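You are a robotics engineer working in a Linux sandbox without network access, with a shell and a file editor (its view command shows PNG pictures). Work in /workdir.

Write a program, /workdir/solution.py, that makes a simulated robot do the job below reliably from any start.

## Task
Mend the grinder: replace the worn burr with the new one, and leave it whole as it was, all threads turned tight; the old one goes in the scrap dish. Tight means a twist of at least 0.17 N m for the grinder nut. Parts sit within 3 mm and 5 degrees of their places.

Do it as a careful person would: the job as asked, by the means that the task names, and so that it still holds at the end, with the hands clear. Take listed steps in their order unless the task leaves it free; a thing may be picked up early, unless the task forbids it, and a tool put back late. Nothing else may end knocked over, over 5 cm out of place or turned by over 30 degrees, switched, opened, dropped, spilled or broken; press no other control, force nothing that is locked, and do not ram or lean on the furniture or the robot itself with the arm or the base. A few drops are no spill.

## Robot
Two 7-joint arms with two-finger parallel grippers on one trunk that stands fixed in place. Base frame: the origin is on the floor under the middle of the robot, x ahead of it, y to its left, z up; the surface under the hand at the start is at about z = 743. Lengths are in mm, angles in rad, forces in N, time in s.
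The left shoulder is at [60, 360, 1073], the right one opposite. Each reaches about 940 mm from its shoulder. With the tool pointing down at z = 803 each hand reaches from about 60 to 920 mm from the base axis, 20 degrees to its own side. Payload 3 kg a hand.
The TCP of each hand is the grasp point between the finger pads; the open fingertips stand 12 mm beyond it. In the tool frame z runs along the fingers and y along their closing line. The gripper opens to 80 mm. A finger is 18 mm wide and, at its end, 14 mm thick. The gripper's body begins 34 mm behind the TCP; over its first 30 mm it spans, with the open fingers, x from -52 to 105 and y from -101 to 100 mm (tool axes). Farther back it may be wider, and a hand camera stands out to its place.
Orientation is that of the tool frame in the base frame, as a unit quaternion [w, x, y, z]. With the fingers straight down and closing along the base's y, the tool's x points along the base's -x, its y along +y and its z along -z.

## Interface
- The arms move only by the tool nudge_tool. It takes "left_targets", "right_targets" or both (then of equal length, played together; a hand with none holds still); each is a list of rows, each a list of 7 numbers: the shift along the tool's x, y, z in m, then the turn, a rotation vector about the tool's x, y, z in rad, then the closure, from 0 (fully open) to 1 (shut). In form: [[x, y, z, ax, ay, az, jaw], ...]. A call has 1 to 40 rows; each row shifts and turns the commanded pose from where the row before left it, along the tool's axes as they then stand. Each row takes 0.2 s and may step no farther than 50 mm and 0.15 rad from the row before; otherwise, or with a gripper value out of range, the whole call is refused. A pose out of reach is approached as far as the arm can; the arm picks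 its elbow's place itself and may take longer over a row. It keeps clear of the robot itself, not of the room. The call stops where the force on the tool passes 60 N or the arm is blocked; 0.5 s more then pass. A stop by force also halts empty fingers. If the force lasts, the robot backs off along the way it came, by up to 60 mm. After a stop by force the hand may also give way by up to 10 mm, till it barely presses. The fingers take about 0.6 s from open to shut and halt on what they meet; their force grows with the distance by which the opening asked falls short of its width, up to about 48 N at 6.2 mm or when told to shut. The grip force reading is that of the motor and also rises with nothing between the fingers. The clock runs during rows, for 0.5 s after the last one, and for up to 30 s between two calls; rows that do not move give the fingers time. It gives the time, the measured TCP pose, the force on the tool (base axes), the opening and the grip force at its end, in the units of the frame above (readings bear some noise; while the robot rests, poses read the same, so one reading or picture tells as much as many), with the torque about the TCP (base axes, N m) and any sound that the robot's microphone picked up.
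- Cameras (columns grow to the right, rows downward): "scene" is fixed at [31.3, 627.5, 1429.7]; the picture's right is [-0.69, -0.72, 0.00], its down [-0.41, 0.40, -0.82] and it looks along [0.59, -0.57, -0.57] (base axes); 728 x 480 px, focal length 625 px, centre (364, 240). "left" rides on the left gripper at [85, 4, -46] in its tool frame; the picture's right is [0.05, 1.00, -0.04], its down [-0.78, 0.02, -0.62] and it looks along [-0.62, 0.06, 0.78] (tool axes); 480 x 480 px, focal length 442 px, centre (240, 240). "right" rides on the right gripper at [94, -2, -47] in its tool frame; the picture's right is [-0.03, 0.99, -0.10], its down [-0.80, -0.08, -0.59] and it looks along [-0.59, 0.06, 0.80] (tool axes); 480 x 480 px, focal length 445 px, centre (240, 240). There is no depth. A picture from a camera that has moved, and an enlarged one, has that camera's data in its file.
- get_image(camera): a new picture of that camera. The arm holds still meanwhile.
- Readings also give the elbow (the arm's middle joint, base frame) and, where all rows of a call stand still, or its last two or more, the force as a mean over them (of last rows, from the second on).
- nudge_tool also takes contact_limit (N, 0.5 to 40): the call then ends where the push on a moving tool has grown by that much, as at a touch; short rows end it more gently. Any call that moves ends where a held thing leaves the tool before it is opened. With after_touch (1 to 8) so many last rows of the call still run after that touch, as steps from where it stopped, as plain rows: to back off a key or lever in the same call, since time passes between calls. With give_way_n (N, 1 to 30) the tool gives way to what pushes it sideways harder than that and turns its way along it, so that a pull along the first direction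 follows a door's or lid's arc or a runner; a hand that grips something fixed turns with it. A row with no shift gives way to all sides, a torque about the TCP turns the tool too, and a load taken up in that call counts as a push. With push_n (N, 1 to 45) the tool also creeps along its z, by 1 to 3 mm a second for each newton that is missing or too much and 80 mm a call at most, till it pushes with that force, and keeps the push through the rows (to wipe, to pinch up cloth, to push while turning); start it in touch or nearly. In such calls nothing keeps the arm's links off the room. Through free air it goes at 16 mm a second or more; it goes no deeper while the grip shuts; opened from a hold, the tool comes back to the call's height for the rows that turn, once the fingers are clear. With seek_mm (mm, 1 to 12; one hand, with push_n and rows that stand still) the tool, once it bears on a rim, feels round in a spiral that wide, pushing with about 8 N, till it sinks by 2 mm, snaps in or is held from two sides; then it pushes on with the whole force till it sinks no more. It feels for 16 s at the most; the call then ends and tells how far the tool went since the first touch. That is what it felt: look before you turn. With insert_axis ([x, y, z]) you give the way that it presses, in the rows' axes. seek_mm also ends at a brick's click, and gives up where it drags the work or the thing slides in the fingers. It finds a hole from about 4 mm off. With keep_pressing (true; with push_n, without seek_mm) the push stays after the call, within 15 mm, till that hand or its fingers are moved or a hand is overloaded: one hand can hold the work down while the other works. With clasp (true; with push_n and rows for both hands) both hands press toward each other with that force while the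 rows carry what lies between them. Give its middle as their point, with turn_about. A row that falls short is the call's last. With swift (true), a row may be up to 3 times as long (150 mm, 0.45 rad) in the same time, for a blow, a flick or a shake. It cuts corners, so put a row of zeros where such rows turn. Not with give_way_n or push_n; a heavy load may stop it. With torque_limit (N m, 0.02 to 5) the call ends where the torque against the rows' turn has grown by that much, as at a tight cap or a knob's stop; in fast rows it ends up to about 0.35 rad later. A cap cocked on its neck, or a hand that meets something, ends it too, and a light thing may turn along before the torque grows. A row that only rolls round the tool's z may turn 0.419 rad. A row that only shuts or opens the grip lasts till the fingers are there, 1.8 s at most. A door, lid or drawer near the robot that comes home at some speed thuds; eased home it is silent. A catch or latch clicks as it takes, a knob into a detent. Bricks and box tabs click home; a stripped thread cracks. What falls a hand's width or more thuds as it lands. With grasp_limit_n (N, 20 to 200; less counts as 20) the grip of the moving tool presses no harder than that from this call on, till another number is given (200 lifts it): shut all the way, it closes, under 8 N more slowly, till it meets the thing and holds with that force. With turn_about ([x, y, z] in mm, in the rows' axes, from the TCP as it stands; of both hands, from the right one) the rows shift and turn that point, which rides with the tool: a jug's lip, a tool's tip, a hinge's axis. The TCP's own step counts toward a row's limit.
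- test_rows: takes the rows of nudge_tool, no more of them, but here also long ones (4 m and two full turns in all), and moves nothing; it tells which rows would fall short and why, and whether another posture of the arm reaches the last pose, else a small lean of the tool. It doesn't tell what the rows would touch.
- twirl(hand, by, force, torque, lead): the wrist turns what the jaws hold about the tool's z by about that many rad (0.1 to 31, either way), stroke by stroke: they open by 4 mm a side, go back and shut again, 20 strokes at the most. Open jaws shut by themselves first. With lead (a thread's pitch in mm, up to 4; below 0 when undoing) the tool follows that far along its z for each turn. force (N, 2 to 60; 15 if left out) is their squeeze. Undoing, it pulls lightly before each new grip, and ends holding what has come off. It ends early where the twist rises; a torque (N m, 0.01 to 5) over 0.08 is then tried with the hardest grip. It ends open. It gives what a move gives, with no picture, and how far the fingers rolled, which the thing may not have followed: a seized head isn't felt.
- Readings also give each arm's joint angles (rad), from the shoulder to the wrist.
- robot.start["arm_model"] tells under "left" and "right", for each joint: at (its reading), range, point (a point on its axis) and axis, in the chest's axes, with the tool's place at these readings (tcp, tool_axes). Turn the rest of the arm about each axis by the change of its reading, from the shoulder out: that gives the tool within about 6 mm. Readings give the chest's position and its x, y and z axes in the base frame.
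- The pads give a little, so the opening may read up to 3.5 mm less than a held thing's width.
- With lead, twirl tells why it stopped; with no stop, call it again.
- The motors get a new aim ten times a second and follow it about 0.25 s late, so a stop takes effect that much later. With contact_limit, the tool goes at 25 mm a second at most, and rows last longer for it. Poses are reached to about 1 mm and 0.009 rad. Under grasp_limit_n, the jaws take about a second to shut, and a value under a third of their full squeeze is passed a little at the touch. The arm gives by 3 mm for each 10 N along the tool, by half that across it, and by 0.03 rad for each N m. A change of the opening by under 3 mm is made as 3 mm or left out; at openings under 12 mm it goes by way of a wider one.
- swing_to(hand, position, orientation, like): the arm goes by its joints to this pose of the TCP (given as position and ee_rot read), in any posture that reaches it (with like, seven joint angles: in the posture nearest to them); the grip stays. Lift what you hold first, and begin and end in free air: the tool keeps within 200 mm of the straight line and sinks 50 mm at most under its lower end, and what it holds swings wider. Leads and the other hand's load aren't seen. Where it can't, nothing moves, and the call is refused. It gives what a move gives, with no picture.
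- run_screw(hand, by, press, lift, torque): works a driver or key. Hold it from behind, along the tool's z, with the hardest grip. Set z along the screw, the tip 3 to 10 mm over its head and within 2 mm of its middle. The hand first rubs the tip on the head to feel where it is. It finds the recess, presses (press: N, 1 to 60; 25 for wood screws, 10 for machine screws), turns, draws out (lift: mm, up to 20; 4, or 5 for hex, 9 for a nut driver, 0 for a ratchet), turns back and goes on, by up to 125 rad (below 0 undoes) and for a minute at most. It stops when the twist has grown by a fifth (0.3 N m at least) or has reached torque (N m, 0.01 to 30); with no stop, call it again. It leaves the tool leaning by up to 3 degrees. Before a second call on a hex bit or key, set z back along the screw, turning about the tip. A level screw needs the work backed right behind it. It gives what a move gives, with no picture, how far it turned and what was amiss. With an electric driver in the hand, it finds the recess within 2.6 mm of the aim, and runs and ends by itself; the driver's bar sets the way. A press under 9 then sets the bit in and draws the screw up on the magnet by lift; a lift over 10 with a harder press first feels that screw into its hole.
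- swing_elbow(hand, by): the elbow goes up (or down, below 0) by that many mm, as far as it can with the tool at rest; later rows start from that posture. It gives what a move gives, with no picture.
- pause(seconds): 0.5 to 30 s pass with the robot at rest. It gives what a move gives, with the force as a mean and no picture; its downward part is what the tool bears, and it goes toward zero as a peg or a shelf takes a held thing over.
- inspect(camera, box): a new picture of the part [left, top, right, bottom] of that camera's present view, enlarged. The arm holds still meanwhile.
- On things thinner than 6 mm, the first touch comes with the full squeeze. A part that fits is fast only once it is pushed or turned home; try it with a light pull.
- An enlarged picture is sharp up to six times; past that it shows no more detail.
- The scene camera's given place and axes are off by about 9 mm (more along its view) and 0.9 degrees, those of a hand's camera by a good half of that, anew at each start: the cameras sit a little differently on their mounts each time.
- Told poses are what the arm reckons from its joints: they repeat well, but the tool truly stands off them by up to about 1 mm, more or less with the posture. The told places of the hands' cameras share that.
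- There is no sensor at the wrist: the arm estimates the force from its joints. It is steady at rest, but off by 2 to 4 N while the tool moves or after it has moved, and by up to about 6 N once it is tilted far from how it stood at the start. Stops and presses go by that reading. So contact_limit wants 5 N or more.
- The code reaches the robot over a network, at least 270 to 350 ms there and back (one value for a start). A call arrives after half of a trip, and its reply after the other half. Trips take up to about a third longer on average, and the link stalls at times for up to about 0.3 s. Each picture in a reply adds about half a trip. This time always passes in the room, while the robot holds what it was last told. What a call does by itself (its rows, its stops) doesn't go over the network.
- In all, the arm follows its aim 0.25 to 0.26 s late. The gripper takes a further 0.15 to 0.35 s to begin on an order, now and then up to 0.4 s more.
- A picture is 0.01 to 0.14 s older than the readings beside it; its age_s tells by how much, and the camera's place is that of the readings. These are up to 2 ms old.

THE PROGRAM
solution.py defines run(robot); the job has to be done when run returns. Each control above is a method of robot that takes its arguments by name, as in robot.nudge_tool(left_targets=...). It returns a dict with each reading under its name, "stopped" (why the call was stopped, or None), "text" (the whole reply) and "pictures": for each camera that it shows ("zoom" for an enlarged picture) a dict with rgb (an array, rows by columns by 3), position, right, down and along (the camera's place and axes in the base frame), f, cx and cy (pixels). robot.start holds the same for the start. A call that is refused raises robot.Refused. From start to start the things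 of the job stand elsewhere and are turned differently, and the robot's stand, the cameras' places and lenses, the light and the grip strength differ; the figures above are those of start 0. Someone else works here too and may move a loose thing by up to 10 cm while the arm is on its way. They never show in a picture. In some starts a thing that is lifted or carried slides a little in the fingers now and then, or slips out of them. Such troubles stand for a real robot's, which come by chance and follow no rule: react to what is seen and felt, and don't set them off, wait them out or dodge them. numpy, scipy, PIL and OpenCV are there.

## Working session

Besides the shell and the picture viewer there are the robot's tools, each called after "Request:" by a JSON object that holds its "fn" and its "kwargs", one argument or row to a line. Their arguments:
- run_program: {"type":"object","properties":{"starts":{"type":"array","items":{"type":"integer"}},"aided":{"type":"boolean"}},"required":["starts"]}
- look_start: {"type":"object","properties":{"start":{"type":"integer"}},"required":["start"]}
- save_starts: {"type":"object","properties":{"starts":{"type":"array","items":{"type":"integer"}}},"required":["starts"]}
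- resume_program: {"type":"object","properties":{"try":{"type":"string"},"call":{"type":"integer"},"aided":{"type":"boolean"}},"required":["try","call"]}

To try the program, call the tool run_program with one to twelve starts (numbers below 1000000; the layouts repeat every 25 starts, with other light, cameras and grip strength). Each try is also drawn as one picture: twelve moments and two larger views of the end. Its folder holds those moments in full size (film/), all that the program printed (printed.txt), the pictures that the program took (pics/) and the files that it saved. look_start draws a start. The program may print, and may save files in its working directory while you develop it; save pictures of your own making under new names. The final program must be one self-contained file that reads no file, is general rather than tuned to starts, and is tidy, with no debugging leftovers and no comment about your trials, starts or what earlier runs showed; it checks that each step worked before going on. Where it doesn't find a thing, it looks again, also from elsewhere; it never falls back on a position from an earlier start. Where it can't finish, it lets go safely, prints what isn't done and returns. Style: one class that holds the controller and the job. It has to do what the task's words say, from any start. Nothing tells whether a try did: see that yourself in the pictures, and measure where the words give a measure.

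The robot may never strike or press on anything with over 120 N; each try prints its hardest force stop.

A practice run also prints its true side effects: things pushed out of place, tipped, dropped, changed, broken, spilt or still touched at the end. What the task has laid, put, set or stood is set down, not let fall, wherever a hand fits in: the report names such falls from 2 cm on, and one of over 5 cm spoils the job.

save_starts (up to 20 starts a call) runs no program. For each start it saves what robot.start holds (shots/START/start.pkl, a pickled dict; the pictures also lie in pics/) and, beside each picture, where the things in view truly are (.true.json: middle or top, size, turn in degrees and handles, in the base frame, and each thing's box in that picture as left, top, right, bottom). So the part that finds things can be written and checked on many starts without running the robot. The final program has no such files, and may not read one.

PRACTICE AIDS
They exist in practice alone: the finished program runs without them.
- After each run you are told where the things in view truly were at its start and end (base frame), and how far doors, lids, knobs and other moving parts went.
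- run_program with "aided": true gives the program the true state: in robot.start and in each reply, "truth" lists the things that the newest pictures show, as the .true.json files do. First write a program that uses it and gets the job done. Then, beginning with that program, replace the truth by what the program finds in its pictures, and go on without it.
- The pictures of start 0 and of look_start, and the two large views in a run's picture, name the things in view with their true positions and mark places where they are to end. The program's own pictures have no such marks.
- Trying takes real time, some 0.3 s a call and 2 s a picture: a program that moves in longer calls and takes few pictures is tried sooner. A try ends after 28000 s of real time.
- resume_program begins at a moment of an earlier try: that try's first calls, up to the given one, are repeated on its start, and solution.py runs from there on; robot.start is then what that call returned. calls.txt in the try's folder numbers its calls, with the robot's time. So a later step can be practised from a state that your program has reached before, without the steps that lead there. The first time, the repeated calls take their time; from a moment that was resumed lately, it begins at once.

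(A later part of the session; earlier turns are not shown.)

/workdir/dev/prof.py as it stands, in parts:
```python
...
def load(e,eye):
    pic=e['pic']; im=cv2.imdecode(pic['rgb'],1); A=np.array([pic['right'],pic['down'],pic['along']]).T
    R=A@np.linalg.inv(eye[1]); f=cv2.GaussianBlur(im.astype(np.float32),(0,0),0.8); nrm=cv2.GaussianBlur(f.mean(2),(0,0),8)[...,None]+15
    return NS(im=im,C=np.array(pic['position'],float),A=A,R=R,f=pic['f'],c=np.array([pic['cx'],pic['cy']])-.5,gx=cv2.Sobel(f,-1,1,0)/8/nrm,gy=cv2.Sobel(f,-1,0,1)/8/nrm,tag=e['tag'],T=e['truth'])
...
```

```bash
cd /workdir && cat dev/m1.py && cat dev/p2.py
```

```text
import numpy as np, cv2, json, pickle, time
from scipy.spatial.transform import Rotation

DEG = np.pi / 180
UP = np.array([0., 0., 1.])
ROW_TIME = 0.2

def rotation(vector):
    return Rotation.from_rotvec(vector).as_matrix()

def tool_axes(heading, dip):
    c, s = np.cos(heading), np.sin(heading)
    return np.array([[c * np.sin(dip), s, c * np.cos(dip)],
                     [s * np.sin(dip), -c, s * np.cos(dip)],
                     [np.cos(dip), 0., -np.sin(dip)]])

def pose(point, heading, dip=90 * DEG):
    return np.array([*point, heading, dip], float)

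def shifted(p, shift):
    return p + np.r_[shift, 0, 0]

class M:
    def __init__(self, robot):
        self.robot = robot
        self.state = robot.start
        self.jaw = {h: float(np.clip(1-robot.start[h+'_opening']/80,0,1)) for h in ('left','right')}
        self.aim = {h: self.measured(h) for h in self.jaw}
        pic = robot.start['pictures']['right']
        p, R = self.measured('right')
        self.eye_at = R.T @ (np.array(pic['position']) - p)
        self.eye_axes = R.T @ np.array([pic['right'], pic['down'], pic['along']]).T
        self.log = []

    def measured(self, hand):
        w, x, y, z = self.state[hand + '_ee_rot']
        return np.array(self.state[hand + '_position'], float), Rotation.from_quat([x, y, z, w]).as_matrix()

    def bearing(self, hand, point):
        d = np.asarray(point)[:2] - self.robot.start['arm_model'][hand]['point'][0][:2]
        return np.arctan2(d[1], d[0])

    def here(self, hand):
        p, R = self.aim[hand]
        q = self.state[hand + '_joint angles']
        guess = self.bearing(hand, p) + (1 if hand == 'right' else -1) * (np.pi - q[6] - 0.8 * q[4])
        heading = np.arctan2(R[0, 1], -R[1, 1])
        heading += 2 * np.pi * np.round((guess - heading) / (2 * np.pi))
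        return pose(p, heading, np.arctan2(-R[2, 2], R[2, 0]))

    def rows(self, hand, path, step, turn):
        p, R = self.aim[hand]
        last, rows = self.here(hand), []
        for goal in path:
            d = goal - last
            n = int(max(1, np.ceil(np.linalg.norm(d[:3]) / step), np.ceil(np.hypot(d[3], d[4]) / turn)))
            for i in range(1, n + 1):
                q = last + d * i / n
                axes = tool_axes(*q[3:])
                rows.append([*(R.T @ (q[:3] - p) / 1000), *Rotation.from_matrix(R.T @ axes).as_rotvec(), self.jaw[hand]])
                p, R = q[:3], axes
            last = goal
        return [[float(v) for v in row] for row in rows]

    def show(self, h, tag):
        r=self.state
        print(f"[{r['time_s']:.1f}] {tag} {h[0]}",np.round(self.measured(h)[0],1),np.round(self.here(h)[3:]/DEG),'F',r[h+'_ft_force'],'Tz',r[h+'_ft_torque'][2],'op',r[h+'_opening'],r[h+'_grasp_force'],'J',np.round(r[h+'_joint angles'],1),'STOP '+r['stopped'][:110] if r['stopped'] else '')
        extra=[l for l in r['text'].split('\n') if not l.startswith(('left_','right_','time_s','chest')) and l!=r['stopped']]
        if extra: print('     ',extra)

    def nudge(self, hand, rows, **options):
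        self.state = self.robot.nudge_tool(**{hand + '_targets': rows}, **options)
        p, R = self.aim[hand]
        for row in rows:
            p, R = p + R @ row[:3] * 1000, R @ rotation(row[3:6])
        now, axes = self.measured(hand)
        lag = Rotation.from_matrix(R.T @ axes).as_rotvec()
        if self.state['stopped'] or np.linalg.norm(now - p) > 15 or np.linalg.norm(lag) > 0.1:
            p, R = now, axes
        self.aim[hand] = p, R
        self.show(hand, f'nudge err {np.round(now-p,1)}')
        return self.state['stopped']

    def go(self, hand, *path, speed=200, **options):
        rows = self.rows(hand, path, speed * ROW_TIME, 0.12)
        for i in range(0, len(rows), 40):
            if self.nudge(hand, rows[i:i + 40], **options):
                break
        return self.state['stopped']

    def grip(self, hand, opening, **options):
        self.jaw[hand] = float(np.clip(1 - opening / 80, 0, 1))
        self.nudge(hand, [[0.] * 6 + [self.jaw[hand]]], **options)
        return self.state[hand + '_opening']

    def view_pose(self, target, distance, heading, dip):
        R = tool_axes(heading, dip)
        return pose(target - R @ (distance * self.eye_axes[:, 2] + self.eye_at), heading, dip)

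    def snap(self, tag, cam='right', box=None):
        r = self.robot.get_image(camera=cam) if box is None else self.robot.inspect(camera=cam, box=box)
        pic = list(r['pictures'].values())[0]
        T = {t['name']: t for t in r.get('truth', [])}
        self.T.update(T)
        pic = dict(pic); pic['rgb'] = cv2.imencode('.png', pic['rgb'][..., ::-1])[1]
        self.log.append(dict(tag=tag, cam=cam, pic=pic, truth=dict(self.T), fresh=list(T), state={k: v for k, v in self.state.items() if k not in ('pictures', 'truth')}))
        return T
def job(m):
    robot=m.robot; R='right'; L='left'
    m.T={t['name']:t for t in robot.start['truth']}
    m.go(L,pose([420,420,1130],-180*DEG))
    for tx,ty,dip in ((700,-330,75),(430,-330,60),(430,40,65),(700,40,82)):
        t=np.array([tx,ty,743.]); m.go(R,m.view_pose(t,480,m.bearing(R,t)+np.pi,dip*DEG)); m.snap('survey')
    f=m.T['grinder foot']; Z=f['foot_top_z'][0]; s=f['size'][2]/161; G=np.array([*f['centre'][:2],Z]); b=m.bearing(R,G)
    print('G',G,s)
    m.go(R,m.view_pose(G+UP*90,330,b+np.pi,88*DEG)); m.snap('far')
    for az in (360,270,180,110):
        m.go(R,pose(G+UP*235,b+az*DEG)); m.snap('top')
    m.go(R,m.view_pose(G+UP*95,260,b+65*DEG,25*DEG)); m.snap('side')
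    m.go(R,m.view_pose(G+UP*90,240,b+65*DEG,0*DEG)); m.snap('side'); m.snap('sidezoom',box=[140,60,340,260])
    # holder
    azl=m.bearing(L,G)-58*DEG; back=-np.array([np.cos(azl),np.sin(azl),0]); hold=pose(G+UP*72+back*1,azl,3*DEG)
    mid=azl+2*np.pi
    m.go(R,shifted(m.here(R),UP*120),pose(G+UP*260,mid))
    path=[shifted(hold,back*80+UP*150),shifted(hold,back*80+UP*10)]
    t=robot.test_rows(left_targets=m.rows(L,path+[hold],1000,0.5)); print({k:v for k,v in t.items() if k not in('truth',)})
    m.go(L,*path); m.snap('leftview',L); m.go(L,hold,speed=50,contact_limit=10); m.grip(L,0)
    m.go(L,shifted(hold,-UP*4),speed=10)
    m.jaw[R]=1-33/80; m.go(R,pose(G+UP*225,mid)); m.snap('held')
    G[:2]=m.T['grinder nut']['centre'][:2]
    z=m.T['grinder nut']['centre'][2]-Z+8
    m.go(R,pose(G+UP*z,mid),speed=50,contact_limit=10)
    for d in (1,-1):
        t=robot.test_rows(right_targets=[[0,0,0,0,0,0.1*d,m.jaw[R]]]*20); print(t['text'])
    m.snap('both','scene')
    W=0.7; op=m.jaw[R]
    m.nudge(R,[[0,0,0,0,0,W/2,op]]*2)
    rise=1.05*s*2*W/(2*np.pi)/1000
    turn=[[0.]*6+[1.]]+[[0,0,-rise/4,0,0,-W/2,1.]]*4
    ret=[[0.]*6+[op]]+[[0,0,0,0,0,W/2,op]]*4
    m.nudge(R,turn[:1]); m.nudge(R,[[0,0,0,0,0,-0.05,1.]]*2);m.nudge(R,[[0,0,0,0,0,-0.05,1.]]*2); m.nudge(R,[[0,0,0,0,0,-(2*W-0.2)/4,1.]]*4+ret)
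    def rep():
        T=m.snap('nut'); print('   TRUE',[(n[-4:],m.T[n]['centre'],m.T[n]['yaw']) for n in ('grinder foot','grinder barrel','grinder nut')],'LF',m.state['left_ft_force'])
    rep()
    for k in range(4):
        m.nudge(R,(turn+ret)*4)
    rep()
    for k in range(30):
        m.nudge(R,([[0,0,0.003,0,0,0,1.]]+ret if k else [])+turn+[[0,0,-0.003,0,0,0,1.]])
        if m.measured(R)[0][2]>m.aim[R][0][2]-1.2:
            m.nudge(R,[[0,0,-0.002,0,0,0,1.]]*2)
            if m.measured(R)[0][2]>m.aim[R][0][2]-1.5: break
            m.nudge(R,[[0,0,0.002,0,0,0,1.]]*2)
    print('strokes',17+k+1)
    m.go(R,pose(G+UP*215,mid),speed=60); rep()
    m.go(L,hold,speed=20); m.grip(L,80); m.go(L,path[1],speed=100); m.go(L,shifted(hold,back*130+UP*130)); m.snap('leftview',L); m.snap('leftzoom',L,box=[140,60,340,260]); m.go(L,pose([420,420,1130],-180*DEG))
    def park(P,z,az,dip=90*DEG,op=80):
        h=m.here(R); m.go(R,pose([*P[:2],h[2]],az,dip),pose(P+UP*(z+22),az,dip),speed=100); m.snap('inhand'); m.go(R,pose(P+UP*(z-5),az,dip),speed=15,contact_limit=7); m.grip(R,op)
    az=b+np.pi
    N=G+[60,-330,0]; H=G+[160,-330,0]; B=G+[0,-170,0]
    if G[0]>600: N=G+[-60,-330,0]; H=G+[-160,-330,0]
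    park(N,16,az,op=35); m.go(R,pose(N+UP*70,az)); m.snap('parked nut'); m.go(R,pose(N+UP*230,az)); m.snap('parked nut far')
    m.jaw[R]=0.; m.go(R,pose(G+UP*225,az)); m.snap('no nut'); G[:2]=m.T['grinder head']['centre'][:2]
    m.go(R,pose(G+UP*(131*s+2),az),speed=50,contact_limit=10); m.grip(R,0); m.go(R,pose(G+UP*205,az),speed=50); m.snap('inhand')
    park(H,24,az); m.go(R,pose(H+UP*95,az)); m.snap('parked head'); m.go(R,pose(H+UP*230,az)); m.snap('parked far')
    m.go(R,pose(G+UP*225,az)); m.snap('no head'); G[:2]=m.T['grinder barrel']['centre'][:2]
    azs=b+60*DEG; back=-np.array([np.cos(azs),np.sin(azs),0]); g=pose(G+UP*68*s+back,azs,12*DEG)
    m.go(R,shifted(g,back*90+UP*180),shifted(g,back*90+UP*25)); m.snap('barrel side')
    m.go(R,g,speed=50,contact_limit=10); m.grip(R,0); m.snap('inhand'); m.go(R,shifted(g,UP*160),speed=80); m.snap('inhand')
    park(B,47*s,azs,12*DEG); m.go(R,shifted(m.here(R),back*70+UP*40)); m.snap('parked barrel'); m.go(R,shifted(m.here(R),UP*150)); m.snap('parked far')
    m.go(R,pose(G+UP*230,az)); m.snap('no barrel')
    m.go(R,m.view_pose(G+UP*40,330,az,88*DEG)); m.snap('far')
    for n in ('burr','scrap dish'):
        P=np.array([*m.T[n]['centre'][:2],Z]); m.go(R,pose(P+UP*215,m.bearing(R,P)+np.pi)); m.snap('dish')
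    for t in (G+[0,-250,0],G):
        m.go(R,m.view_pose(t,420,m.bearing(R,t)+np.pi,78*DEG)); m.snap('survey2')
def run(robot):
    m=M(robot); t0=time.time()
    try: job(m)
    finally:
        print('real',time.time()-t0)
        pickle.dump(dict(log=m.log,start={k:v for k,v in robot.start.items() if k!='pictures'},eye=(m.eye_at,m.eye_axes)),open('log.pkl','wb'))
```

```bash
cd /workdir && cat dev/prof.py && cat dev/base.py && cat dev/k1.py && cat dev/mont.py
```

```text
"""offline: fit profiles + hand-eye from logged pictures"""
import sys,pickle,cv2,numpy as np
from types import SimpleNamespace as NS
from scipy.spatial.transform import Rotation
rot=lambda v: Rotation.from_rotvec(v).as_matrix()
PROF={
'foot':[(0,0,0),(33,0,1),(33,18.5,1),(30.5,21,1),(12,21,0),(6,40,0),(3.1,42,0),(3.1,160,1),(2.2,161,1),(0,161,0)],
'burr':[(13.2,0,1),(19.5,0,1),(19.5,17.3,1),(18.3,18.7,1),(13.4,18.7,1),(13.2,0,0)],
'barrel':[(21,0,1),(28.5,0,1),(29.7,1.2,0),(29.8,10,0),(29.7,20,0),(29.4,29,0),(28.3,37,0),(26.6,43,0),(25,49,0),(23.9,54,0),(24.2,58,0),(26.2,65,0),(28.2,73,0),(29.4,81,0),(29.9,93,1),(27.8,95.2,1),(17.2,95.2,1),(15.2,93.3,1),(15.2,20,0),(21,20,0),(21,0,0)],
'head':[(4,0,0),(14,0,1),(14,7,0),(25.9,7,1),(27.6,12,0),(28.5,17,0),(28.9,22,0),(28.8,28,0),(27.9,31.5,0),(26.5,34.5,0),(24.5,37.3,0),(21.6,39.6,0),(17,41.2,0),(12,42,0),(3.9,42.3,1),(4,0,0)],
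'nut':[(0,0,0),(11.75,0,1),(11.75,12.5,1),(9,15.5,1),(0,15.5,0)]}
PROF={k:np.array(v,float) for k,v in PROF.items()}
SEAT={'foot':0,'burr':21,'barrel':21,'head':109,'nut':151.5}
def sdf(p):
    m=np.zeros((int((p[:,1].max()+20)*4),400),np.uint8); q=np.r_[p[:,:2],]
    for sg in (1,-1): cv2.fillPoly(m,[np.round((q*[sg,1]+[50,10])*4*16).astype(np.int32)],1,shift=4)
    return (cv2.distanceTransform(1-m,2,5)-cv2.distanceTransform(m,2,5))[:,200:]/4
def contour(p,c,sp=2.5):
    rho=np.hypot(*c[:2]); ph0=np.arctan2(c[1],c[0]); S=[];PH=[];M=[]
    for i in np.flatnonzero(p[:,2]):
        n=max(8,int(2*np.pi*p[i,0]/sp)); ph=np.arange(n)*2*np.pi/n
        P=np.c_[p[i,0]*np.cos(ph),p[i,0]*np.sin(ph),np.full(n,p[i,1])]
        S+=[np.full(n,float(i))];PH+=[ph];M+=[np.cross(P-c,np.c_[-np.sin(ph),np.cos(ph),0*ph])]
    for i in range(len(p)-1):
        d=p[i+1,:2]-p[i,:2]; L=np.hypot(*d); nr,nz=d[1]/L,-d[0]/L
        if nr<0.05: continue
        n=max(1,int(L/sp*1.5)); t=(np.arange(n)+.5)/n; r,z=(p[i,:2]+t[:,None]*d).T
        cs=(r*nr-nz*(c[2]-z))/(nr*rho); k=abs(cs)<1
        for sg in (1,-1):
            ph=ph0+sg*np.arccos(cs[k]); S+=[i+t[k]];PH+=[ph];M+=[np.c_[nr*np.cos(ph),nr*np.sin(ph),nz+0*ph]]
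    return np.concatenate(S),np.concatenate(PH),np.concatenate(M)
def pts(p,S,PH):
    i=np.arange(len(p)); r=np.interp(S,i,p[:,0]); return np.c_[r*np.cos(PH),r*np.sin(PH),np.interp(S,i,p[:,1])]
def proj(v,C,A,P):
    d=(P-C)@A; return d[:,:2]/d[:,2:]*v.f+v.c
def load(e,eye):
    pic=e['pic']; im=cv2.imdecode(pic['rgb'],1); A=np.array([pic['right'],pic['down'],pic['along']]).T
    R=A@np.linalg.inv(eye[1]); f=cv2.GaussianBlur(im.astype(np.float32),(0,0),0.8); nrm=cv2.GaussianBlur(f.mean(2),(0,0),8)[...,None]+15
    return NS(im=im,C=np.array(pic['position'],float),A=A,R=R,f=pic['f'],c=np.array([pic['cx'],pic['cy']])-.5,gx=cv2.Sobel(f,-1,1,0)/8/nrm,gy=cv2.Sobel(f,-1,0,1)/8/nrm,tag=e['tag'],T=e['truth'])
def edges(v,uv,n,L):
    t=np.arange(-L-1,L+1.01,.5); X=(uv[:,None]+t[None,:,None]*n[:,None]).astype(np.float32)
    gx=cv2.remap(v.gx,X[...,0],X[...,1],1); gy=cv2.remap(v.gy,X[...,0],X[...,1],1)
    g=np.linalg.norm(gx*n[:,0,None,None]+gy*n[:,1,None,None],axis=2); tt=np.linalg.norm(-gx*n[:,1,None,None]+gy*n[:,0,None,None],axis=2)
    pk=(g[:,2:-2]>=g[:,1:-3])&(g[:,2:-2]>g[:,3:-1])&(g[:,2:-2]>0.03)&(tt[:,2:-2]<0.5*g[:,2:-2])
    w=pk*np.sqrt(np.minimum(g[:,2:-2],.2))*np.exp(-.5*(t[2:-2]/(.6*L))**2); j=w.argmax(1)+2; i=np.arange(len(j))
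    a,b,c=g[i,j-2],g[i,j],g[i,j+2]
    return t[j]+np.clip(.5*(a-c)/np.minimum(a-2*b+c,-1e-6),-.5,.5),w.max(1)>0
NAMES={'foot':'grinder foot','barrel':'grinder barrel','head':'grinder head','nut':'grinder nut','burr':'worn burr'}
X={};SG={}
def par(k,v,s): X[k]=np.array(v,float); SG[k]=np.broadcast_to(np.array(s,float),X[k].shape).copy()
views=[]
for s in (0,6,13,17):
    d=pickle.load(open(f'data/a{s}.pkl','rb')); f=d['log'][4]['truth']['grinder foot']
    par((s,'eye'),np.zeros(6),[5,5,5,.01,.01,.01]); par((s,'k'),[f['size'][2]/161],.002); par((s,'z'),[f['foot_top_z'][0]],.3)
    for i,e in enumerate(d['log']):
        if 4<=i<=10: names=['foot','barrel','head','nut']; ep=0
        elif s!=6 and i in(28,29): names=['foot','barrel']; ep=1
        elif s!=6 and i in(35,36): names=['foot','burr']; ep=2
        else: continue
        v=load(e,d['eye']); v.s=s;v.i=i;v.names=names;v.ep=ep; views.append(v); par((s,'v',i),[0,0,0],.3)
        par((s,ep),e['truth']['grinder foot']['centre'][:2],1.)
        for n in names[1:]: par((s,ep,n),[0,0,0],[1,1,.5 if n=='nut' else .01])
for k,p in PROF.items():
    sg=np.ones((len(p),2))*1.0; sg[p[:,0]==0,0]=1e-3; sg[p[:,1]==0,1]=1e-3; sg[p[:,2]==0,1]=np.minimum(sg[p[:,2]==0,1],.5); par(k,p[:,:2],sg)
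X0={k:v.copy() for k,v in X.items()}
def cam(v):
    e=X[v.s,'eye']; return v.C+v.R@e[:3]+X[v.s,'v',v.i], v.A@rot(e[3:])
def base(v,n):
    b=np.r_[X[v.s,v.ep],X[v.s,'z']+SEAT[n]*X[v.s,'k']]
    return b+X.get((v.s,v.ep,n),0)
def prof(n): return np.c_[X[n],PROF[n][:,2]]
def res(v):
    C,A=cam(v); return np.concatenate([((proj(v,C,A,base(v,n)+X[v.s,'k']*pts(X[n],S,PH))-q)*nn).sum(1) for n,S,PH,nn,q in v.obs])
for it,L in enumerate([22,18,14,10,8,6,6,5,4,4,3,3,2.5,2,2,2,2,2]):
    T={n:sdf(prof(n)) for n in PROF}
    for v in views:
        C,A=cam(v); k=X[v.s,'k']; v.obs=[]; v.all=[]
        for n in v.names:
            S,PH,M=contour(prof(n),(C-base(v,n))/k); P=base(v,n)+k*pts(X[n],S,PH); ray=C-P; ray/=np.linalg.norm(ray,axis=1)[:,None]
            Q=P[:,None]+ray[:,None]*np.r_[1,1.5,2:180:2][None,:,None]; ok=np.ones(len(P),bool)
            for o in v.names:
                l=(Q-base(v,o))/k; t=T[o]; ok&=t[np.clip((l[...,2]+10)*4+.5,0,len(t)-1).astype(int),np.clip(np.hypot(l[...,0],l[...,1])*4+.5,0,199).astype(int)].min(1)>-.45
            uv=proj(v,C,A,P); nn=(M@A)[:,:2]; nn/=np.linalg.norm(nn,axis=1)[:,None]; ok&=(uv>4).all(1)&(uv<475).all(1)
            if not ok.any(): continue
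            off,g=edges(v,uv[ok],nn[ok],L); v.all.append((uv[ok],g)); i=np.flatnonzero(ok)[g]; v.obs.append((n,S[i],PH[i],nn[i],uv[i]+nn[i]*off[g,None]))
    keys=[k for k in X if it>=9 or not isinstance(k,str)]; ix={};n=0
    for k in keys: ix[k]=n; n+=X[k].size
    H=np.diag(np.concatenate([SG[k].ravel()**-2. for k in keys])); g=np.diag(H)*np.concatenate([(X[k]-X0[k]).ravel() for k in keys]); allr=[]
    for v in views:
        r=res(v); allr.append(r); w=1/(1+(r/(L/4))**2)/(L/2)**2/4; cols=[];J=[]
        for k in keys:
            if (isinstance(k,str) and k in v.names) or (not isinstance(k,str) and k[0]==v.s and (k[1]!='v' or k[2]==v.i)):
                fl=X[k].reshape(-1)
                for j in range(fl.size):
                    h=SG[k].ravel()[j]*1e-3; fl[j]+=h; J.append((res(v)-r)/h); fl[j]-=h; cols.append(ix[k]+j)
        J=np.array(J); H[np.ix_(cols,cols)]+=(J*w)@J.T; g[cols]+=J@(w*r)
    dx=-np.linalg.solve(H,g)
    for k in keys: X[k]+=dx[ix[k]:ix[k]+X[k].size].reshape(X[k].shape)
    r=np.concatenate(allr); print(it,L,len(r),np.median(abs(r)).round(2),end=' | ')
np.set_printoptions(suppress=True,linewidth=200)
print()
for k in PROF: print(k,[(round(float(a),1),round(float(b),1),int(c)) for a,b,c in prof(k)])
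for s in (0,6,13,17):
    print(s,'eye',X[s,'eye'][:3].round(2),np.degrees(X[s,'eye'][3:]).round(2),'k',(X[s,'k']-X0[s,'k']).round(4),'z',(X[s,'z']-X0[s,'z']).round(2),'xy',[(X[s,e]-X0[s,e]).round(1) for e in range(3) if (s,e) in X],'nut',X[s,0,'nut'].round(1))
    print('   ',[X[k].round(1).tolist() for k in X if k[0]==s and k[1]=='v'])
ims=[]
for v in [v for v in views if v.s==17 and v.i in (5,7,10,28,29,35)]:
    uv=np.concatenate([a for a,b in v.all]); g=np.concatenate([b for a,b in v.all]); c=(uv.max(0)+uv.min(0))/2; z=500/(np.ptp(uv,axis=0).max()+20)
    im=cv2.warpAffine(v.im,np.array([[z,0,250-z*c[0]],[0,z,250-z*c[1]]]),(500,500),flags=cv2.INTER_CUBIC); im=np.clip(im*1.3,0,255).astype(np.uint8)
    for p,k in zip(uv,g): cv2.circle(im,tuple(np.round((p-c)*z+250).astype(int)),1,(0,255,0) if k else (0,0,255),-1)
    ims.append(im)
cv2.imwrite('/tmp/m.png',np.vstack([np.hstack(ims[:3]),np.hstack(ims[3:])]))
import numpy as np, cv2, pickle, json
from scipy.spatial.transform import Rotation as Rot

def quat_to_R(q):
    return Rot.from_quat([q[1], q[2], q[3], q[0]]).as_matrix()
def R_to_quat(R):
    q = Rot.from_matrix(R).as_quat()
    return [float(q[3]), float(q[0]), float(q[1]), float(q[2])]
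def Rz(a): return Rot.from_rotvec([0,0,a]).as_matrix()
def Ry(a): return Rot.from_rotvec([0,a,0]).as_matrix()
def Rx(a): return Rot.from_rotvec([a,0,0]).as_matrix()
DOWN = np.diag([-1.,1.,-1.])
def project(c,P):
    d=np.asarray(P,float)-c['position']
    z=d@c['along']
    return np.stack([c['cx']+c['f']*(d@c['right'])/z, c['cy']+c['f']*(d@c['down'])/z],-1)

class Base:
    def __init__(s, robot):
        s.robot=robot; s.last=robot.start; s.n=0
        s.jaw={h:float(np.clip(1-robot.start[h+'_opening']/80,0,1)) for h in ('left','right')}
    def pos(s,h): return np.array(s.last[h+'_position'],float)
    def rot(s,h): return quat_to_R(s.last[h+'_ee_rot'])
    def call(s,name,**kw):
        r=getattr(s.robot,name)(**kw)
        if 'left_position' in r: s.last=r
        return r
    def rows(s,h,p,R=None,step=40,ang=0.12,p0=None,R0=None):
        p0=s.pos(h) if p0 is None else p0; R0=s.rot(h) if R0 is None else R0
        R=R0 if R is None else R
        rv=Rot.from_matrix(R0.T@R).as_rotvec(); d=np.asarray(p,float)-p0
        n=int(max(1,np.ceil(np.linalg.norm(d)/step),np.ceil(np.linalg.norm(rv)/ang)))
        out=[]
        for i in range(n):
            Ri=R0@Rot.from_rotvec(rv*i/n).as_matrix()
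            out.append([*map(float,Ri.T@d/n/1000),*map(float,rv/n),s.jaw[h]])
        return out
    def move(s,h,p,R=None,step=40,ang=0.12,**kw):
        rows=s.rows(h,p,R,step,ang)
        for i in range(0,len(rows),40):
            r=s.call('nudge_tool',**{h+'_targets':rows[i:i+40]},**kw)
            if r['stopped']: break
        s.show(h,'move',r)
        return r
    def show(s,h,tag,r):
        print(f"[{r['time_s']:.1f}] {tag} {h} pos",r[h+'_position'],'q',r[h+'_ee_rot'],'F',r[h+'_ft_force'],'T',r[h+'_ft_torque'],'open',r[h+'_opening'],r[h+'_grasp_force'],'J',np.round(r[h+'_joint angles'],1),'STOP '+r['stopped'][:70] if r['stopped'] else '')
        extra=[l for l in r['text'].split('\n') if not l.startswith(('left_','right_','time_s','chest')) and 'joints allow' not in l and l!=r['stopped']]
        if extra: print('     ',extra)
    def truth(s,r=None):
        r=r or s.last
        return {t['name']:t for t in r.get('truth',[])} if not isinstance(r.get('truth'),dict) else r['truth']
    def tr(s,cam='scene',names=('grinder foot','grinder barrel','grinder head','grinder nut','burr','worn burr'),box=None):
        r=s.robot.get_image(camera=cam) if box is None else s.robot.inspect(camera=cam,box=box)
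        T={t['name']:t for t in r.get('truth',[])}
        print('   TRUE',' | '.join(f"{n[-6:]} {T[n]['centre']} y{T[n]['yaw']} t{T[n].get('tilt')}" for n in names if n in T))
        return T
    def grip(s,h,opening,**kw):
        s.jaw[h]=float(np.clip(1-opening/80,0,1))
        r=s.call('nudge_tool',**{h+'_targets':[[0,0,0,0,0,0,s.jaw[h]]]},**kw); s.show(h,'grip',r); return r
    def nud(s,h,rows,**kw):
        r=s.call('nudge_tool',**{h+'_targets':[[*map(float,x),s.jaw[h]] for x in rows]},**kw); s.show(h,'nudge',r); return r

def side_R(az,dip):
    z=np.array([np.cos(az)*np.cos(dip),np.sin(az)*np.cos(dip),-np.sin(dip)])
    x=np.array([np.cos(az)*np.sin(dip),np.sin(az)*np.sin(dip),np.cos(dip)])
    return np.stack([x,np.cross(z,x),z],1)
def rodr(a,t):
    K=np.array([[0,-a[2],a[1]],[a[2],0,-a[0]],[-a[1],a[0],0]])
    return np.eye(3)+np.sin(t)*K+(1-np.cos(t))*K@K
class Kin:
    def __init__(s,start,h):
        m=start['arm_model'][h]; c=np.array(start['chest position'])
        s.q0=np.array(m['at']); s.lim=np.array(m['range']); s.P=np.array(m['point'])+c; s.A=np.array(m['axis']); s.A/=np.linalg.norm(s.A,axis=1)[:,None]
        s.tcp=np.array(m['tcp'])+c; s.R0=Rot.from_matrix(np.array(m['tool_axes']).T).as_matrix()
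    def fk(s,q):
        R=np.eye(3); t=np.zeros(3); P=[];A=[]
        for i in range(7):
            p=R@s.P[i]+t; a=R@s.A[i]; P.append(p);A.append(a)
            Q=rodr(a,q[i]-s.q0[i]); R=Q@R; t=Q@(t-p)+p
        return R@s.tcp+t,R@s.R0,np.array(P),np.array(A)
    def ik(s,p,R,q,n=60):
        q=np.array(q,float)
        for i in range(n):
            t,Rt,P,A=s.fk(q)
            e=np.r_[(p-t)/300,Rot.from_matrix(R@Rt.T).as_rotvec()]
            if np.abs(e).max()<1e-3: return q
            J=np.r_[np.cross(A,t-P).T/300,A.T]
            dq=J.T@np.linalg.solve(J@J.T+1e-3*np.eye(6),e)
            q=np.clip(q+dq*min(1,0.4/np.abs(dq).max()),s.lim[:,0],s.lim[:,1])
        return None
def _fine(s,h,p,R=None,n=3,**kw):
    r=s.move(h,p,R,**kw)
    for i in range(n):
        if r['stopped'] or np.linalg.norm(s.pos(h)-p)<0.45: break
        r=s.move(h,s.pos(h)+0.7*(np.array(p)-s.pos(h)),R)
    return r
Base.fine=_fine
def _inh(s,h,name,cam=None):
    r=s.robot.get_image(camera=cam or h); T={t['name']:t for t in r.get('truth',[])}
    if name in T: print(f"   HELD {s.last['time_s']:.1f} {name} off",np.round(np.array(T[name]['centre'])-s.pos(h),1),'tilt',T[name]['tilt'],'open',s.last[h+'_opening'],s.last[h+'_grasp_force'])
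    else: print('   HELD not seen',name)
    return T
Base.inh=_inh
import sys; sys.path.insert(0,'dev')
from base import *
import glob
def best(K,p,R,seeds):
    out=-1;bq=None
    for q in seeds:
        q=np.array(q,float); mid=K.lim.mean(1); half=(K.lim[:,1]-K.lim[:,0])/2
        for i in range(45):
            t,Rt,P,A=K.fk(q)
            e=np.r_[(p-t)/300,Rot.from_matrix(R@Rt.T).as_rotvec()]
            J=np.r_[np.cross(A,t-P).T/300,A.T]; Ji=J.T@np.linalg.inv(J@J.T+1e-3*np.eye(6))
            g=-((q-mid)/half)**5*0.4*(i<38)
            dq=Ji@e+g-Ji@(J@g)
            q=np.clip(q+dq*min(1,0.4/np.abs(dq).max()),K.lim[:,0],K.lim[:,1])
        if np.abs(e).max()<5e-3:
            m=np.minimum(q-K.lim[:,0],K.lim[:,1]-q).min()
            if m>out: out=m;bq=q
    return out,bq
rows=[]
for s in range(25):
    st=pickle.load(open(f'shots/{s}/start.pkl','rb'))
    c=st['pictures']['right']; c={k:np.array(v) for k,v in c.items()}
    rows.append(int(project(c,np.array(st['right_position']))[1]))
print('tcp row',rows)
st=pickle.load(open('shots/0/start.pkl','rb'))
print(st['arm_model']['right']['axis'],st['arm_model']['right']['range'])
for h,sg in (('left',-1),):
    K=Kin(st,h)
    seeds=[np.array([-0.1,0.6,0.3,2.0,1.6,0.8,0.3])]
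    for g in ((401,61),(347,-161),(554,-223),(579,74),(764,-15)):
        for dip,z in (((3,72),(22,36),(46,25)) if h=='right' else ((3,72),)):
            print(h,g,dip,' '.join(f"{az*sg}:{best(K,np.array([*g,740+z]),side_R(np.radians(az*sg),np.radians(dip)),seeds)[0]:.1f}" for az in range(20,200,20)))
import sys
from PIL import Image, ImageDraw
def mont(files,out,cols=3,size=None):
    ims=[Image.open(f).convert('RGB') for f in files]
    if size: ims=[m.resize((size,int(size*m.height/m.width)),Image.LANCZOS) for m in ims]
    w=max(m.width for m in ims); h=max(m.height for m in ims)
    W=Image.new('RGB',(w*cols,h*((len(ims)+cols-1)//cols)))
    d=ImageDraw.Draw(W)
    for i,m in enumerate(ims):
        W.paste(m,((i%cols)*w,(i//cols)*h)); d.text(((i%cols)*w+3,(i//cols)*h+3),files[i].split('/')[-1],fill=(255,255,0))
    W.save(out)
if __name__=='__main__':
    mont(sys.argv[4:],sys.argv[1],int(sys.argv[2]),int(sys.argv[3]) or None)
```

```bash
cd /workdir && cat > dev/show.py <<'EOF'
import sys,pickle,cv2,numpy as np
def sheet(ims,cols,size=None,labels=None):
    out=[]
    for k,im in enumerate(ims):
        if im.ndim==2: im=cv2.cvtColor(im,cv2.COLOR_GRAY2BGR)
        if size:
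            z=size/max(im.shape[:2]); im=cv2.resize(im,None,fx=z,fy=z,interpolation=cv2.INTER_AREA if z<1 else cv2.INTER_CUBIC)
        im=im.copy()
        if labels: cv2.putText(im,str(labels[k]),(3,14),0,.45,(0,255,255),1)
        out.append(im)
    h=max(i.shape[0] for i in out); w=max(i.shape[1] for i in out)
    W=np.zeros((h*((len(out)+cols-1)//cols),w*cols,3),np.uint8)
    for k,im in enumerate(out): W[k//cols*h:k//cols*h+im.shape[0],k%cols*w:k%cols*w+im.shape[1]]=im
    return W
if __name__=='__main__':
    d=pickle.load(open(sys.argv[1],'rb')); idx=eval(sys.argv[2]); L=d['log']
    cv2.imwrite('/tmp/m.png',sheet([cv2.imdecode(L[i]['pic']['rgb'],1) for i in idx],int(sys.argv[3]),int(sys.argv[4]),[f"{i} {L[i]['tag']}" for i in idx]))
EOF
python dev/show.py data/a17.pkl "[0,1,2,3,4,5,7,9,13,19,20,21,22,23,24,26,27,28,29,30,31,33,34,35,37,38,39,40]" 7 280; ls shots/0 shots/0/pics; cat shots/0/pics/*scene.true.json | head -c 2500
```

```text
shots/0:
pics
start.pkl

shots/0/pics:
000_left.json
000_left.png
000_left.true.json
000_right.json
000_right.png
000_right.true.json
000_scene.json
000_scene.png
000_scene.true.json
{"time_s": 0.0, "things": [{"name": "grinder foot", "centre": [401.0, 61.0, 821.0], "size": [65.0, 65.0, 157.0], "yaw": -144.0, "tilt": 0, "foot_top_z": [743.0, 900.0], "box": [454, 342, 499, 374]}, {"name": "burr", "centre": [390.0, 204.0, 756.0], "size": [39.0, 39.0, 18.0], "yaw": -31.0, "tilt": 0, "foot_top_z": [747.0, 765.0], "box": [404, 396, 433, 427]}, {"name": "grinder barrel", "centre": [401.0, 61.0, 810.0], "size": [59.0, 59.0, 93.0], "yaw": -144.0, "tilt": 0, "foot_top_z": [763.0, 856.0], "box": [457, 297, 504, 363]}, {"name": "grinder head", "centre": [401.0, 61.0, 870.0], "size": [57.0, 57.0, 42.0], "yaw": -144.0, "tilt": 0, "foot_top_z":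 [849.0, 891.0], "box": [462, 274, 505, 312]}, {"name": "grinder nut", "centre": [401.0, 62.0, 899.0], "size": [23.0, 23.0, 15.0], "yaw": -78.0, "tilt": 0, "foot_top_z": [892.0, 907.0], "box": [476, 267, 495, 285]}, {"name": "mill scrap", "top": [549.0, 132.0, 747.0], "size": [93.0, 102.0], "yaw": -172.0}, {"name": "box leaflet", "centre": [923.0, -259.0, 880.0], "size": [434.0, 199.0, 274.0], "yaw": -80.0, "tilt": 0, "foot_top_z": [743.0, 1017.0], "box": [282, 29, 460, 224]}, {"name": "scrap dish", "centre": [549.0, 132.0, 749.0], "size": [99.0, 108.0, 12.0], "yaw": -172.0, "tilt": 0, "foot_top_z": [743.0, 755.0], "box": [328, 300, 415, 365]}, {"name": "spares dish", "centre": [388.0, 219.0, 749.0], "size": [99.0, 108.0, 12.0], "yaw": -82.0, "tilt": 0, "foot_top_z": [743.0, 755.0], "box": [361, 381, 463, 467]}, {"name": "grinder leaflet", "centre": [848.0, 169.0, 880.0], "size": [434.0, 199.0, 274.0], "yaw": -80.0, "tilt": 0, "foot_top_z": [743.0, 1017.0], "box": [72, 75, 355, 358]}]}
```

View /tmp/m.png

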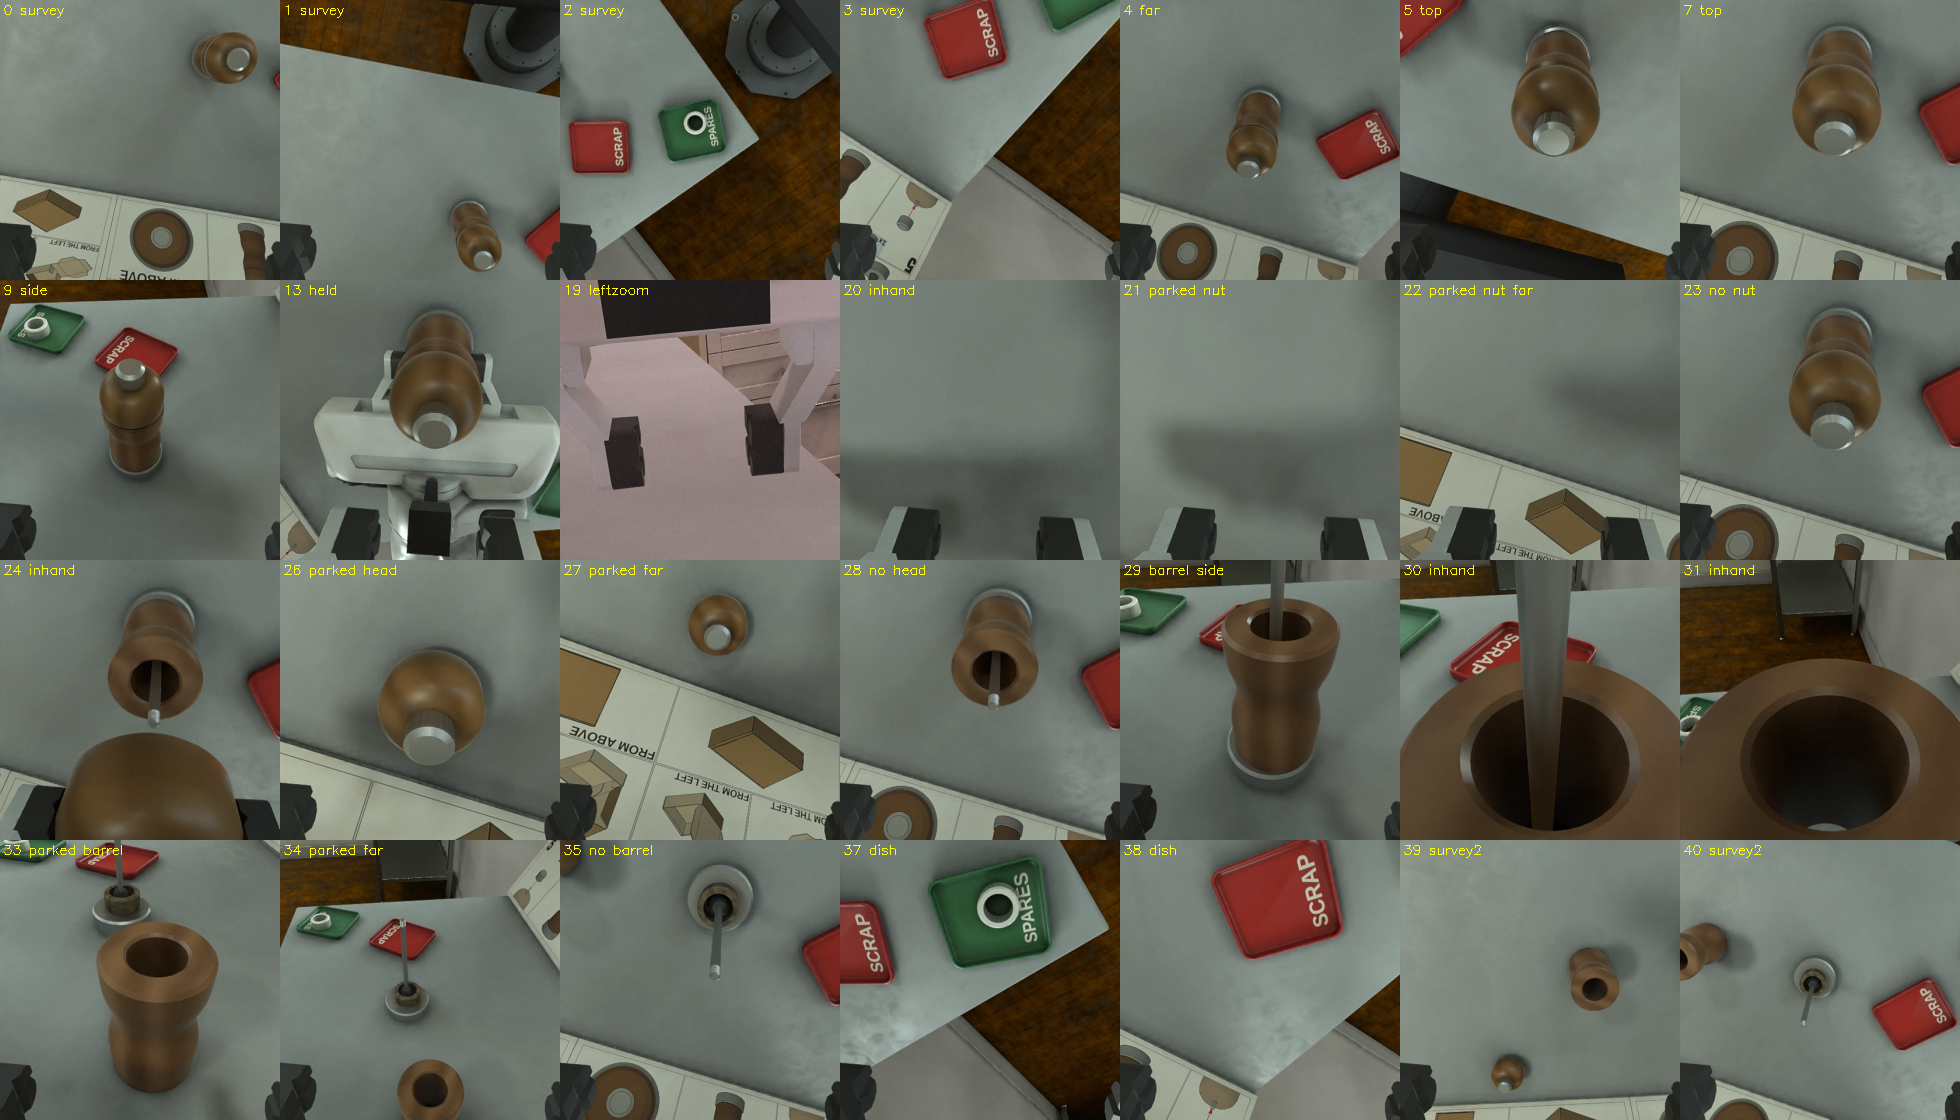

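View /workdir/start0/pics/000_scene.png

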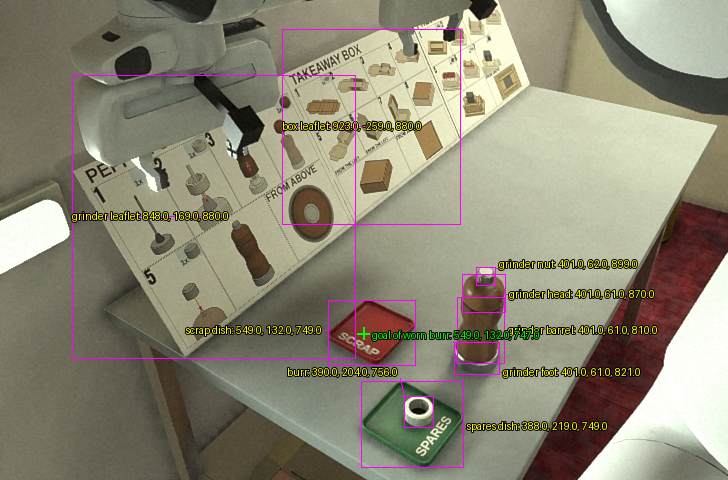

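Request:
{"fn": "save_starts", "kwargs": {
  "starts": [25,26,27,28,29,30,31,32,33,34]
}}

```text
shots/25: start.pkl, pics/000_scene.true.json, pics/000_right.true.json, pics/000_left.true.json
shots/26: start.pkl, pics/000_scene.true.json, pics/000_right.true.json, pics/000_left.true.json
shots/27: start.pkl, pics/000_scene.true.json, pics/000_right.true.json, pics/000_left.true.json
shots/28: start.pkl, pics/000_scene.true.json, pics/000_right.true.json, pics/000_left.true.json
shots/29: start.pkl, pics/000_scene.true.json, pics/000_right.true.json, pics/000_left.true.json
shots/30: start.pkl, pics/000_scene.true.json, pics/000_right.true.json, pics/000_left.true.json
shots/31: start.pkl, pics/000_scene.true.json, pics/000_right.true.json, pics/000_left.true.json
shots/32: start.pkl, pics/000_scene.true.json, pics/000_right.true.json, pics/000_left.true.json
shots/33: start.pkl, pics/000_scene.true.json, pics/000_right.true.json, pics/000_left.true.json
shots/34: start.pkl, pics/000_scene.true.json, pics/000_right.true.json, pics/000_left.true.json
```

```bash
cd /workdir && cat > /tmp/s.py <<'EOF'
import json,pickle,numpy as np,glob
for s in list(range(35)):
    T={}
    for f in glob.glob(f'shots/{s}/pics/*.true.json'):
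        for t in json.load(open(f))['things']: T[t['name']]=t
    if not T: continue
    L=T.get('grinder leaflet'); y=np.radians(L['yaw']+90); n=np.array([np.cos(y),np.sin(y)]); d0=n@L['centre'][:2]-L['size'][1]/2
    o=[]
    for k in ('grinder foot','scrap dish','burr'):
        if k not in T: o.append('-'); continue
        c=np.array(T[k]['centre'][:2]); o.append(f"{c.astype(int)} w{d0-n@c:.0f} r{np.linalg.norm(c-[60,-360]):.0f}")
    print(s,L['yaw']+90,*o,[k for k in T if not any(w in k for w in('grinder','burr','scrap','spares'))])
d=pickle.load(open('data/a17.pkl','rb')); e=d['log'][9]; print({k:v for k,v in e['pic'].items() if k!='rgb'}); print(e['state']['right_ee_rot'],e['state']['right_position'])
EOF
python /tmp/s.py
```

```text
0 10.0 [401  61] w359 r542 [549 132] w201 r694 [390 204] w345 r653 ['box leaflet']Traceback (most recent call last):
  File "/tmp/s.py", line 7, in <module>
    L=T.get('grinder leaflet'); y=np.radians(L['yaw']+90); n=np.array([np.cos(y),np.sin(y)]); d0=n@L['centre'][:2]-L['size'][1]/2
                                             ~^^^^^^^
TypeError: 'NoneType' object is not subscriptable
```

```bash
cd /workdir && sed -i "s/L=T.get('grinder leaflet')/L=T.get('grinder leaflet') or T.get('box leaflet')/" /tmp/s.py && python /tmp/s.py
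```

```text
0 10.0 [401  61] w359 r542 [549 132] w201 r694 [390 204] w345 r653 ['box leaflet']Traceback (most recent call last):
  File "/tmp/s.py", line 7, in <module>
    L=T.get('grinder leaflet') or T.get('box leaflet'); y=np.radians(L['yaw']+90); n=np.array([np.cos(y),np.sin(y)]); d0=n@L['centre'][:2]-L['size'][1]/2
                                                                     ~^^^^^^^
TypeError: 'NoneType' object is not subscriptable
```

```bash
cd /workdir && cat > /tmp/s.py <<'EOF'
import json,pickle,numpy as np,glob
for s in list(range(35)):
    T={}
    for f in glob.glob(f'shots/{s}/pics/*.true.json'):
        for t in json.load(open(f))['things']: T[t['name']]=t
    if not T: continue
    L=T.get('grinder leaflet') or T.get('box leaflet')
    if L: y=np.radians(L['yaw']+90); n=np.array([np.cos(y),np.sin(y)]); d0=n@L['centre'][:2]-L['size'][1]/2
    else: n=np.zeros(2); d0=0
    o=[]
    for k in ('grinder foot','scrap dish','burr'):
        if k not in T: o.append('-'); continue
        c=np.array(T[k]['centre'][:2]); o.append(f"{c.astype(int)} w{d0-n@c:.0f} r{np.linalg.norm(c-[60,-360]):.0f}")
    print(s,L and L['yaw']+90,*o,[k for k in T if not any(w in k for w in('grinder','burr','scrap','spares'))])
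d=pickle.load(open('data/a17.pkl','rb')); e=d['log'][9]; print({k:v for k,v in e['pic'].items() if k!='rgb'}); print(e['state']['right_ee_rot'],e['state']['right_position'])
EOF
python /tmp/s.py; python dev/mont.py /tmp/m.png 5 380 $(for s in 1 2 3 4 5 7 8 9 10 11 14 15 16 18 19 20 21 22 23 24 26 27 28 29 30; do echo shots/$s/pics/000_scene.png; done)
```

```text
0 10.0 [401  61] w359 r542 [549 132] w201 r694 [390 204] w345 r653 ['box leaflet']
1 None [500 -80] w0 r522 [688  22] w0 r735 [501  41] w0 r596 []
2 None [ 584 -170] w0 r557 [593 -24] w0 r630 [371 -23] w0 r459 []
3 None [ 531 -129] w0 r525 - [455  15] w0 r545 []
4 33.0 [585 -84] w243 r593 [686  59] w81 r753 [422  -8] w339 r505 []
5 10.0 [433  46] w330 r551 [581  90] w177 r688 [427 172] w314 r646 []
6 1.0 [764 -15] w82 r784 [615 -33] w231 r644 [457   2] w389 r537 []
7 None [477  57] w0 r590 [515 201] w0 r722 [317  22] w0 r460 []
8 -2.0 [435 -60] w272 r480 [535 123] w178 r677 [350 141] w364 r579 ['box leaflet']
9 None [658 -89] w0 r657 - [565  49] w0 r650 []
10 12.0 [501  32] w291 r590 [558 223] w196 r767 [401 138] w367 r604 []
11 None [ 514 -139] w0 r505 - [385 -16] w0 r473 []
12 12.0 [513  28] w224 r596 [521 143] w192 r682 [336  95] w383 r532 ['box leaflet']
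13 None [ 347 -161] w0 r349 - [385   0] w0 r485 []
14 None [713 -97] w0 r704 [699 134] w0 r808 [525  -7] w0 r584 []
15 None [579  74] w0 r677 - [460  78] w0 r593 []
16 None [714  -8] w0 r743 - [504  39] w0 r597 []
17 -4.0 [ 554 -223] w264 r513 [570 -58] w260 r593 [412  19] w423 r517 []
18 -8.0 [505 -95] w234 r518 [545  61] w216 r642 [375  54] w383 r520 ['box leaflet']
19 None [ 533 -114] w0 r533 - [479 107] w0 r627 []
20 None [587 -62] w0 r605 [681 127] w0 r789 [398  71] w0 r548 []
21 None [598 -31] w0 r631 [711 -96] w0 r702 [678 139] w0 r794 []
22 None [560  25] w0 r631 [698 141] w0 r811 [540 194] w0 r733 []
23 10.0 [458 -43] w311 r509 [632  58] w122 r708 [395  99] w348 r568 []
24 None [534 -74] w0 r554 [639  84] w0 r730 [420  31] w0 r531 []
25 10.0 [401  62] w359 r543 [549 132] w201 r694 [390 204] w345 r653 ['box leaflet']
26 None [500 -80] w0 r522 [688  22] w0 r735 [501  41] w0 r596 []
27 None [ 584 -170] w0 r557 - [371 -23] w0 r459 []
28 None [ 531 -129] w0 r525 - [455  15] w0 r545 []
29 33.0 [585 -84] w243 r593 [686  59] w81 r753 [422  -7] w338 r506 []
30 None [433  46] w0 r551 [581  90] w0 r688 [427 172] w0 r646 []
31 None [764 -15] w0 r784 [615 -33] w0 r644 [457   2] w0 r537 []
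32 6.0 [477  57] w211 r590 [515 201] w158 r722 [317  22] w374 r460 []
33 -2.0 [435 -60] w272 r480 [535 123] w178 r677 [350 141] w364 r579 ['box leaflet']
34 None [658 -89] w0 r657 [773  24] w0 r810 [565  49] w0 r650 []
{'position': array([ 547.2, -360.6, 1065.3]), 'right': array([ 0.9956, -0.0902, -0.0247]), 'down': array([-0.0896, -0.8452, -0.5269]), 'along': array([ 0.0267,  0.5268, -0.8496]), 'f': 467.9, 'cx': 240.0, 'cy': 240.0, 'age_s': 0.014}
[-0.345, 0.644, 0.544, 0.413] [551.3, -358.1, 970.7]
```

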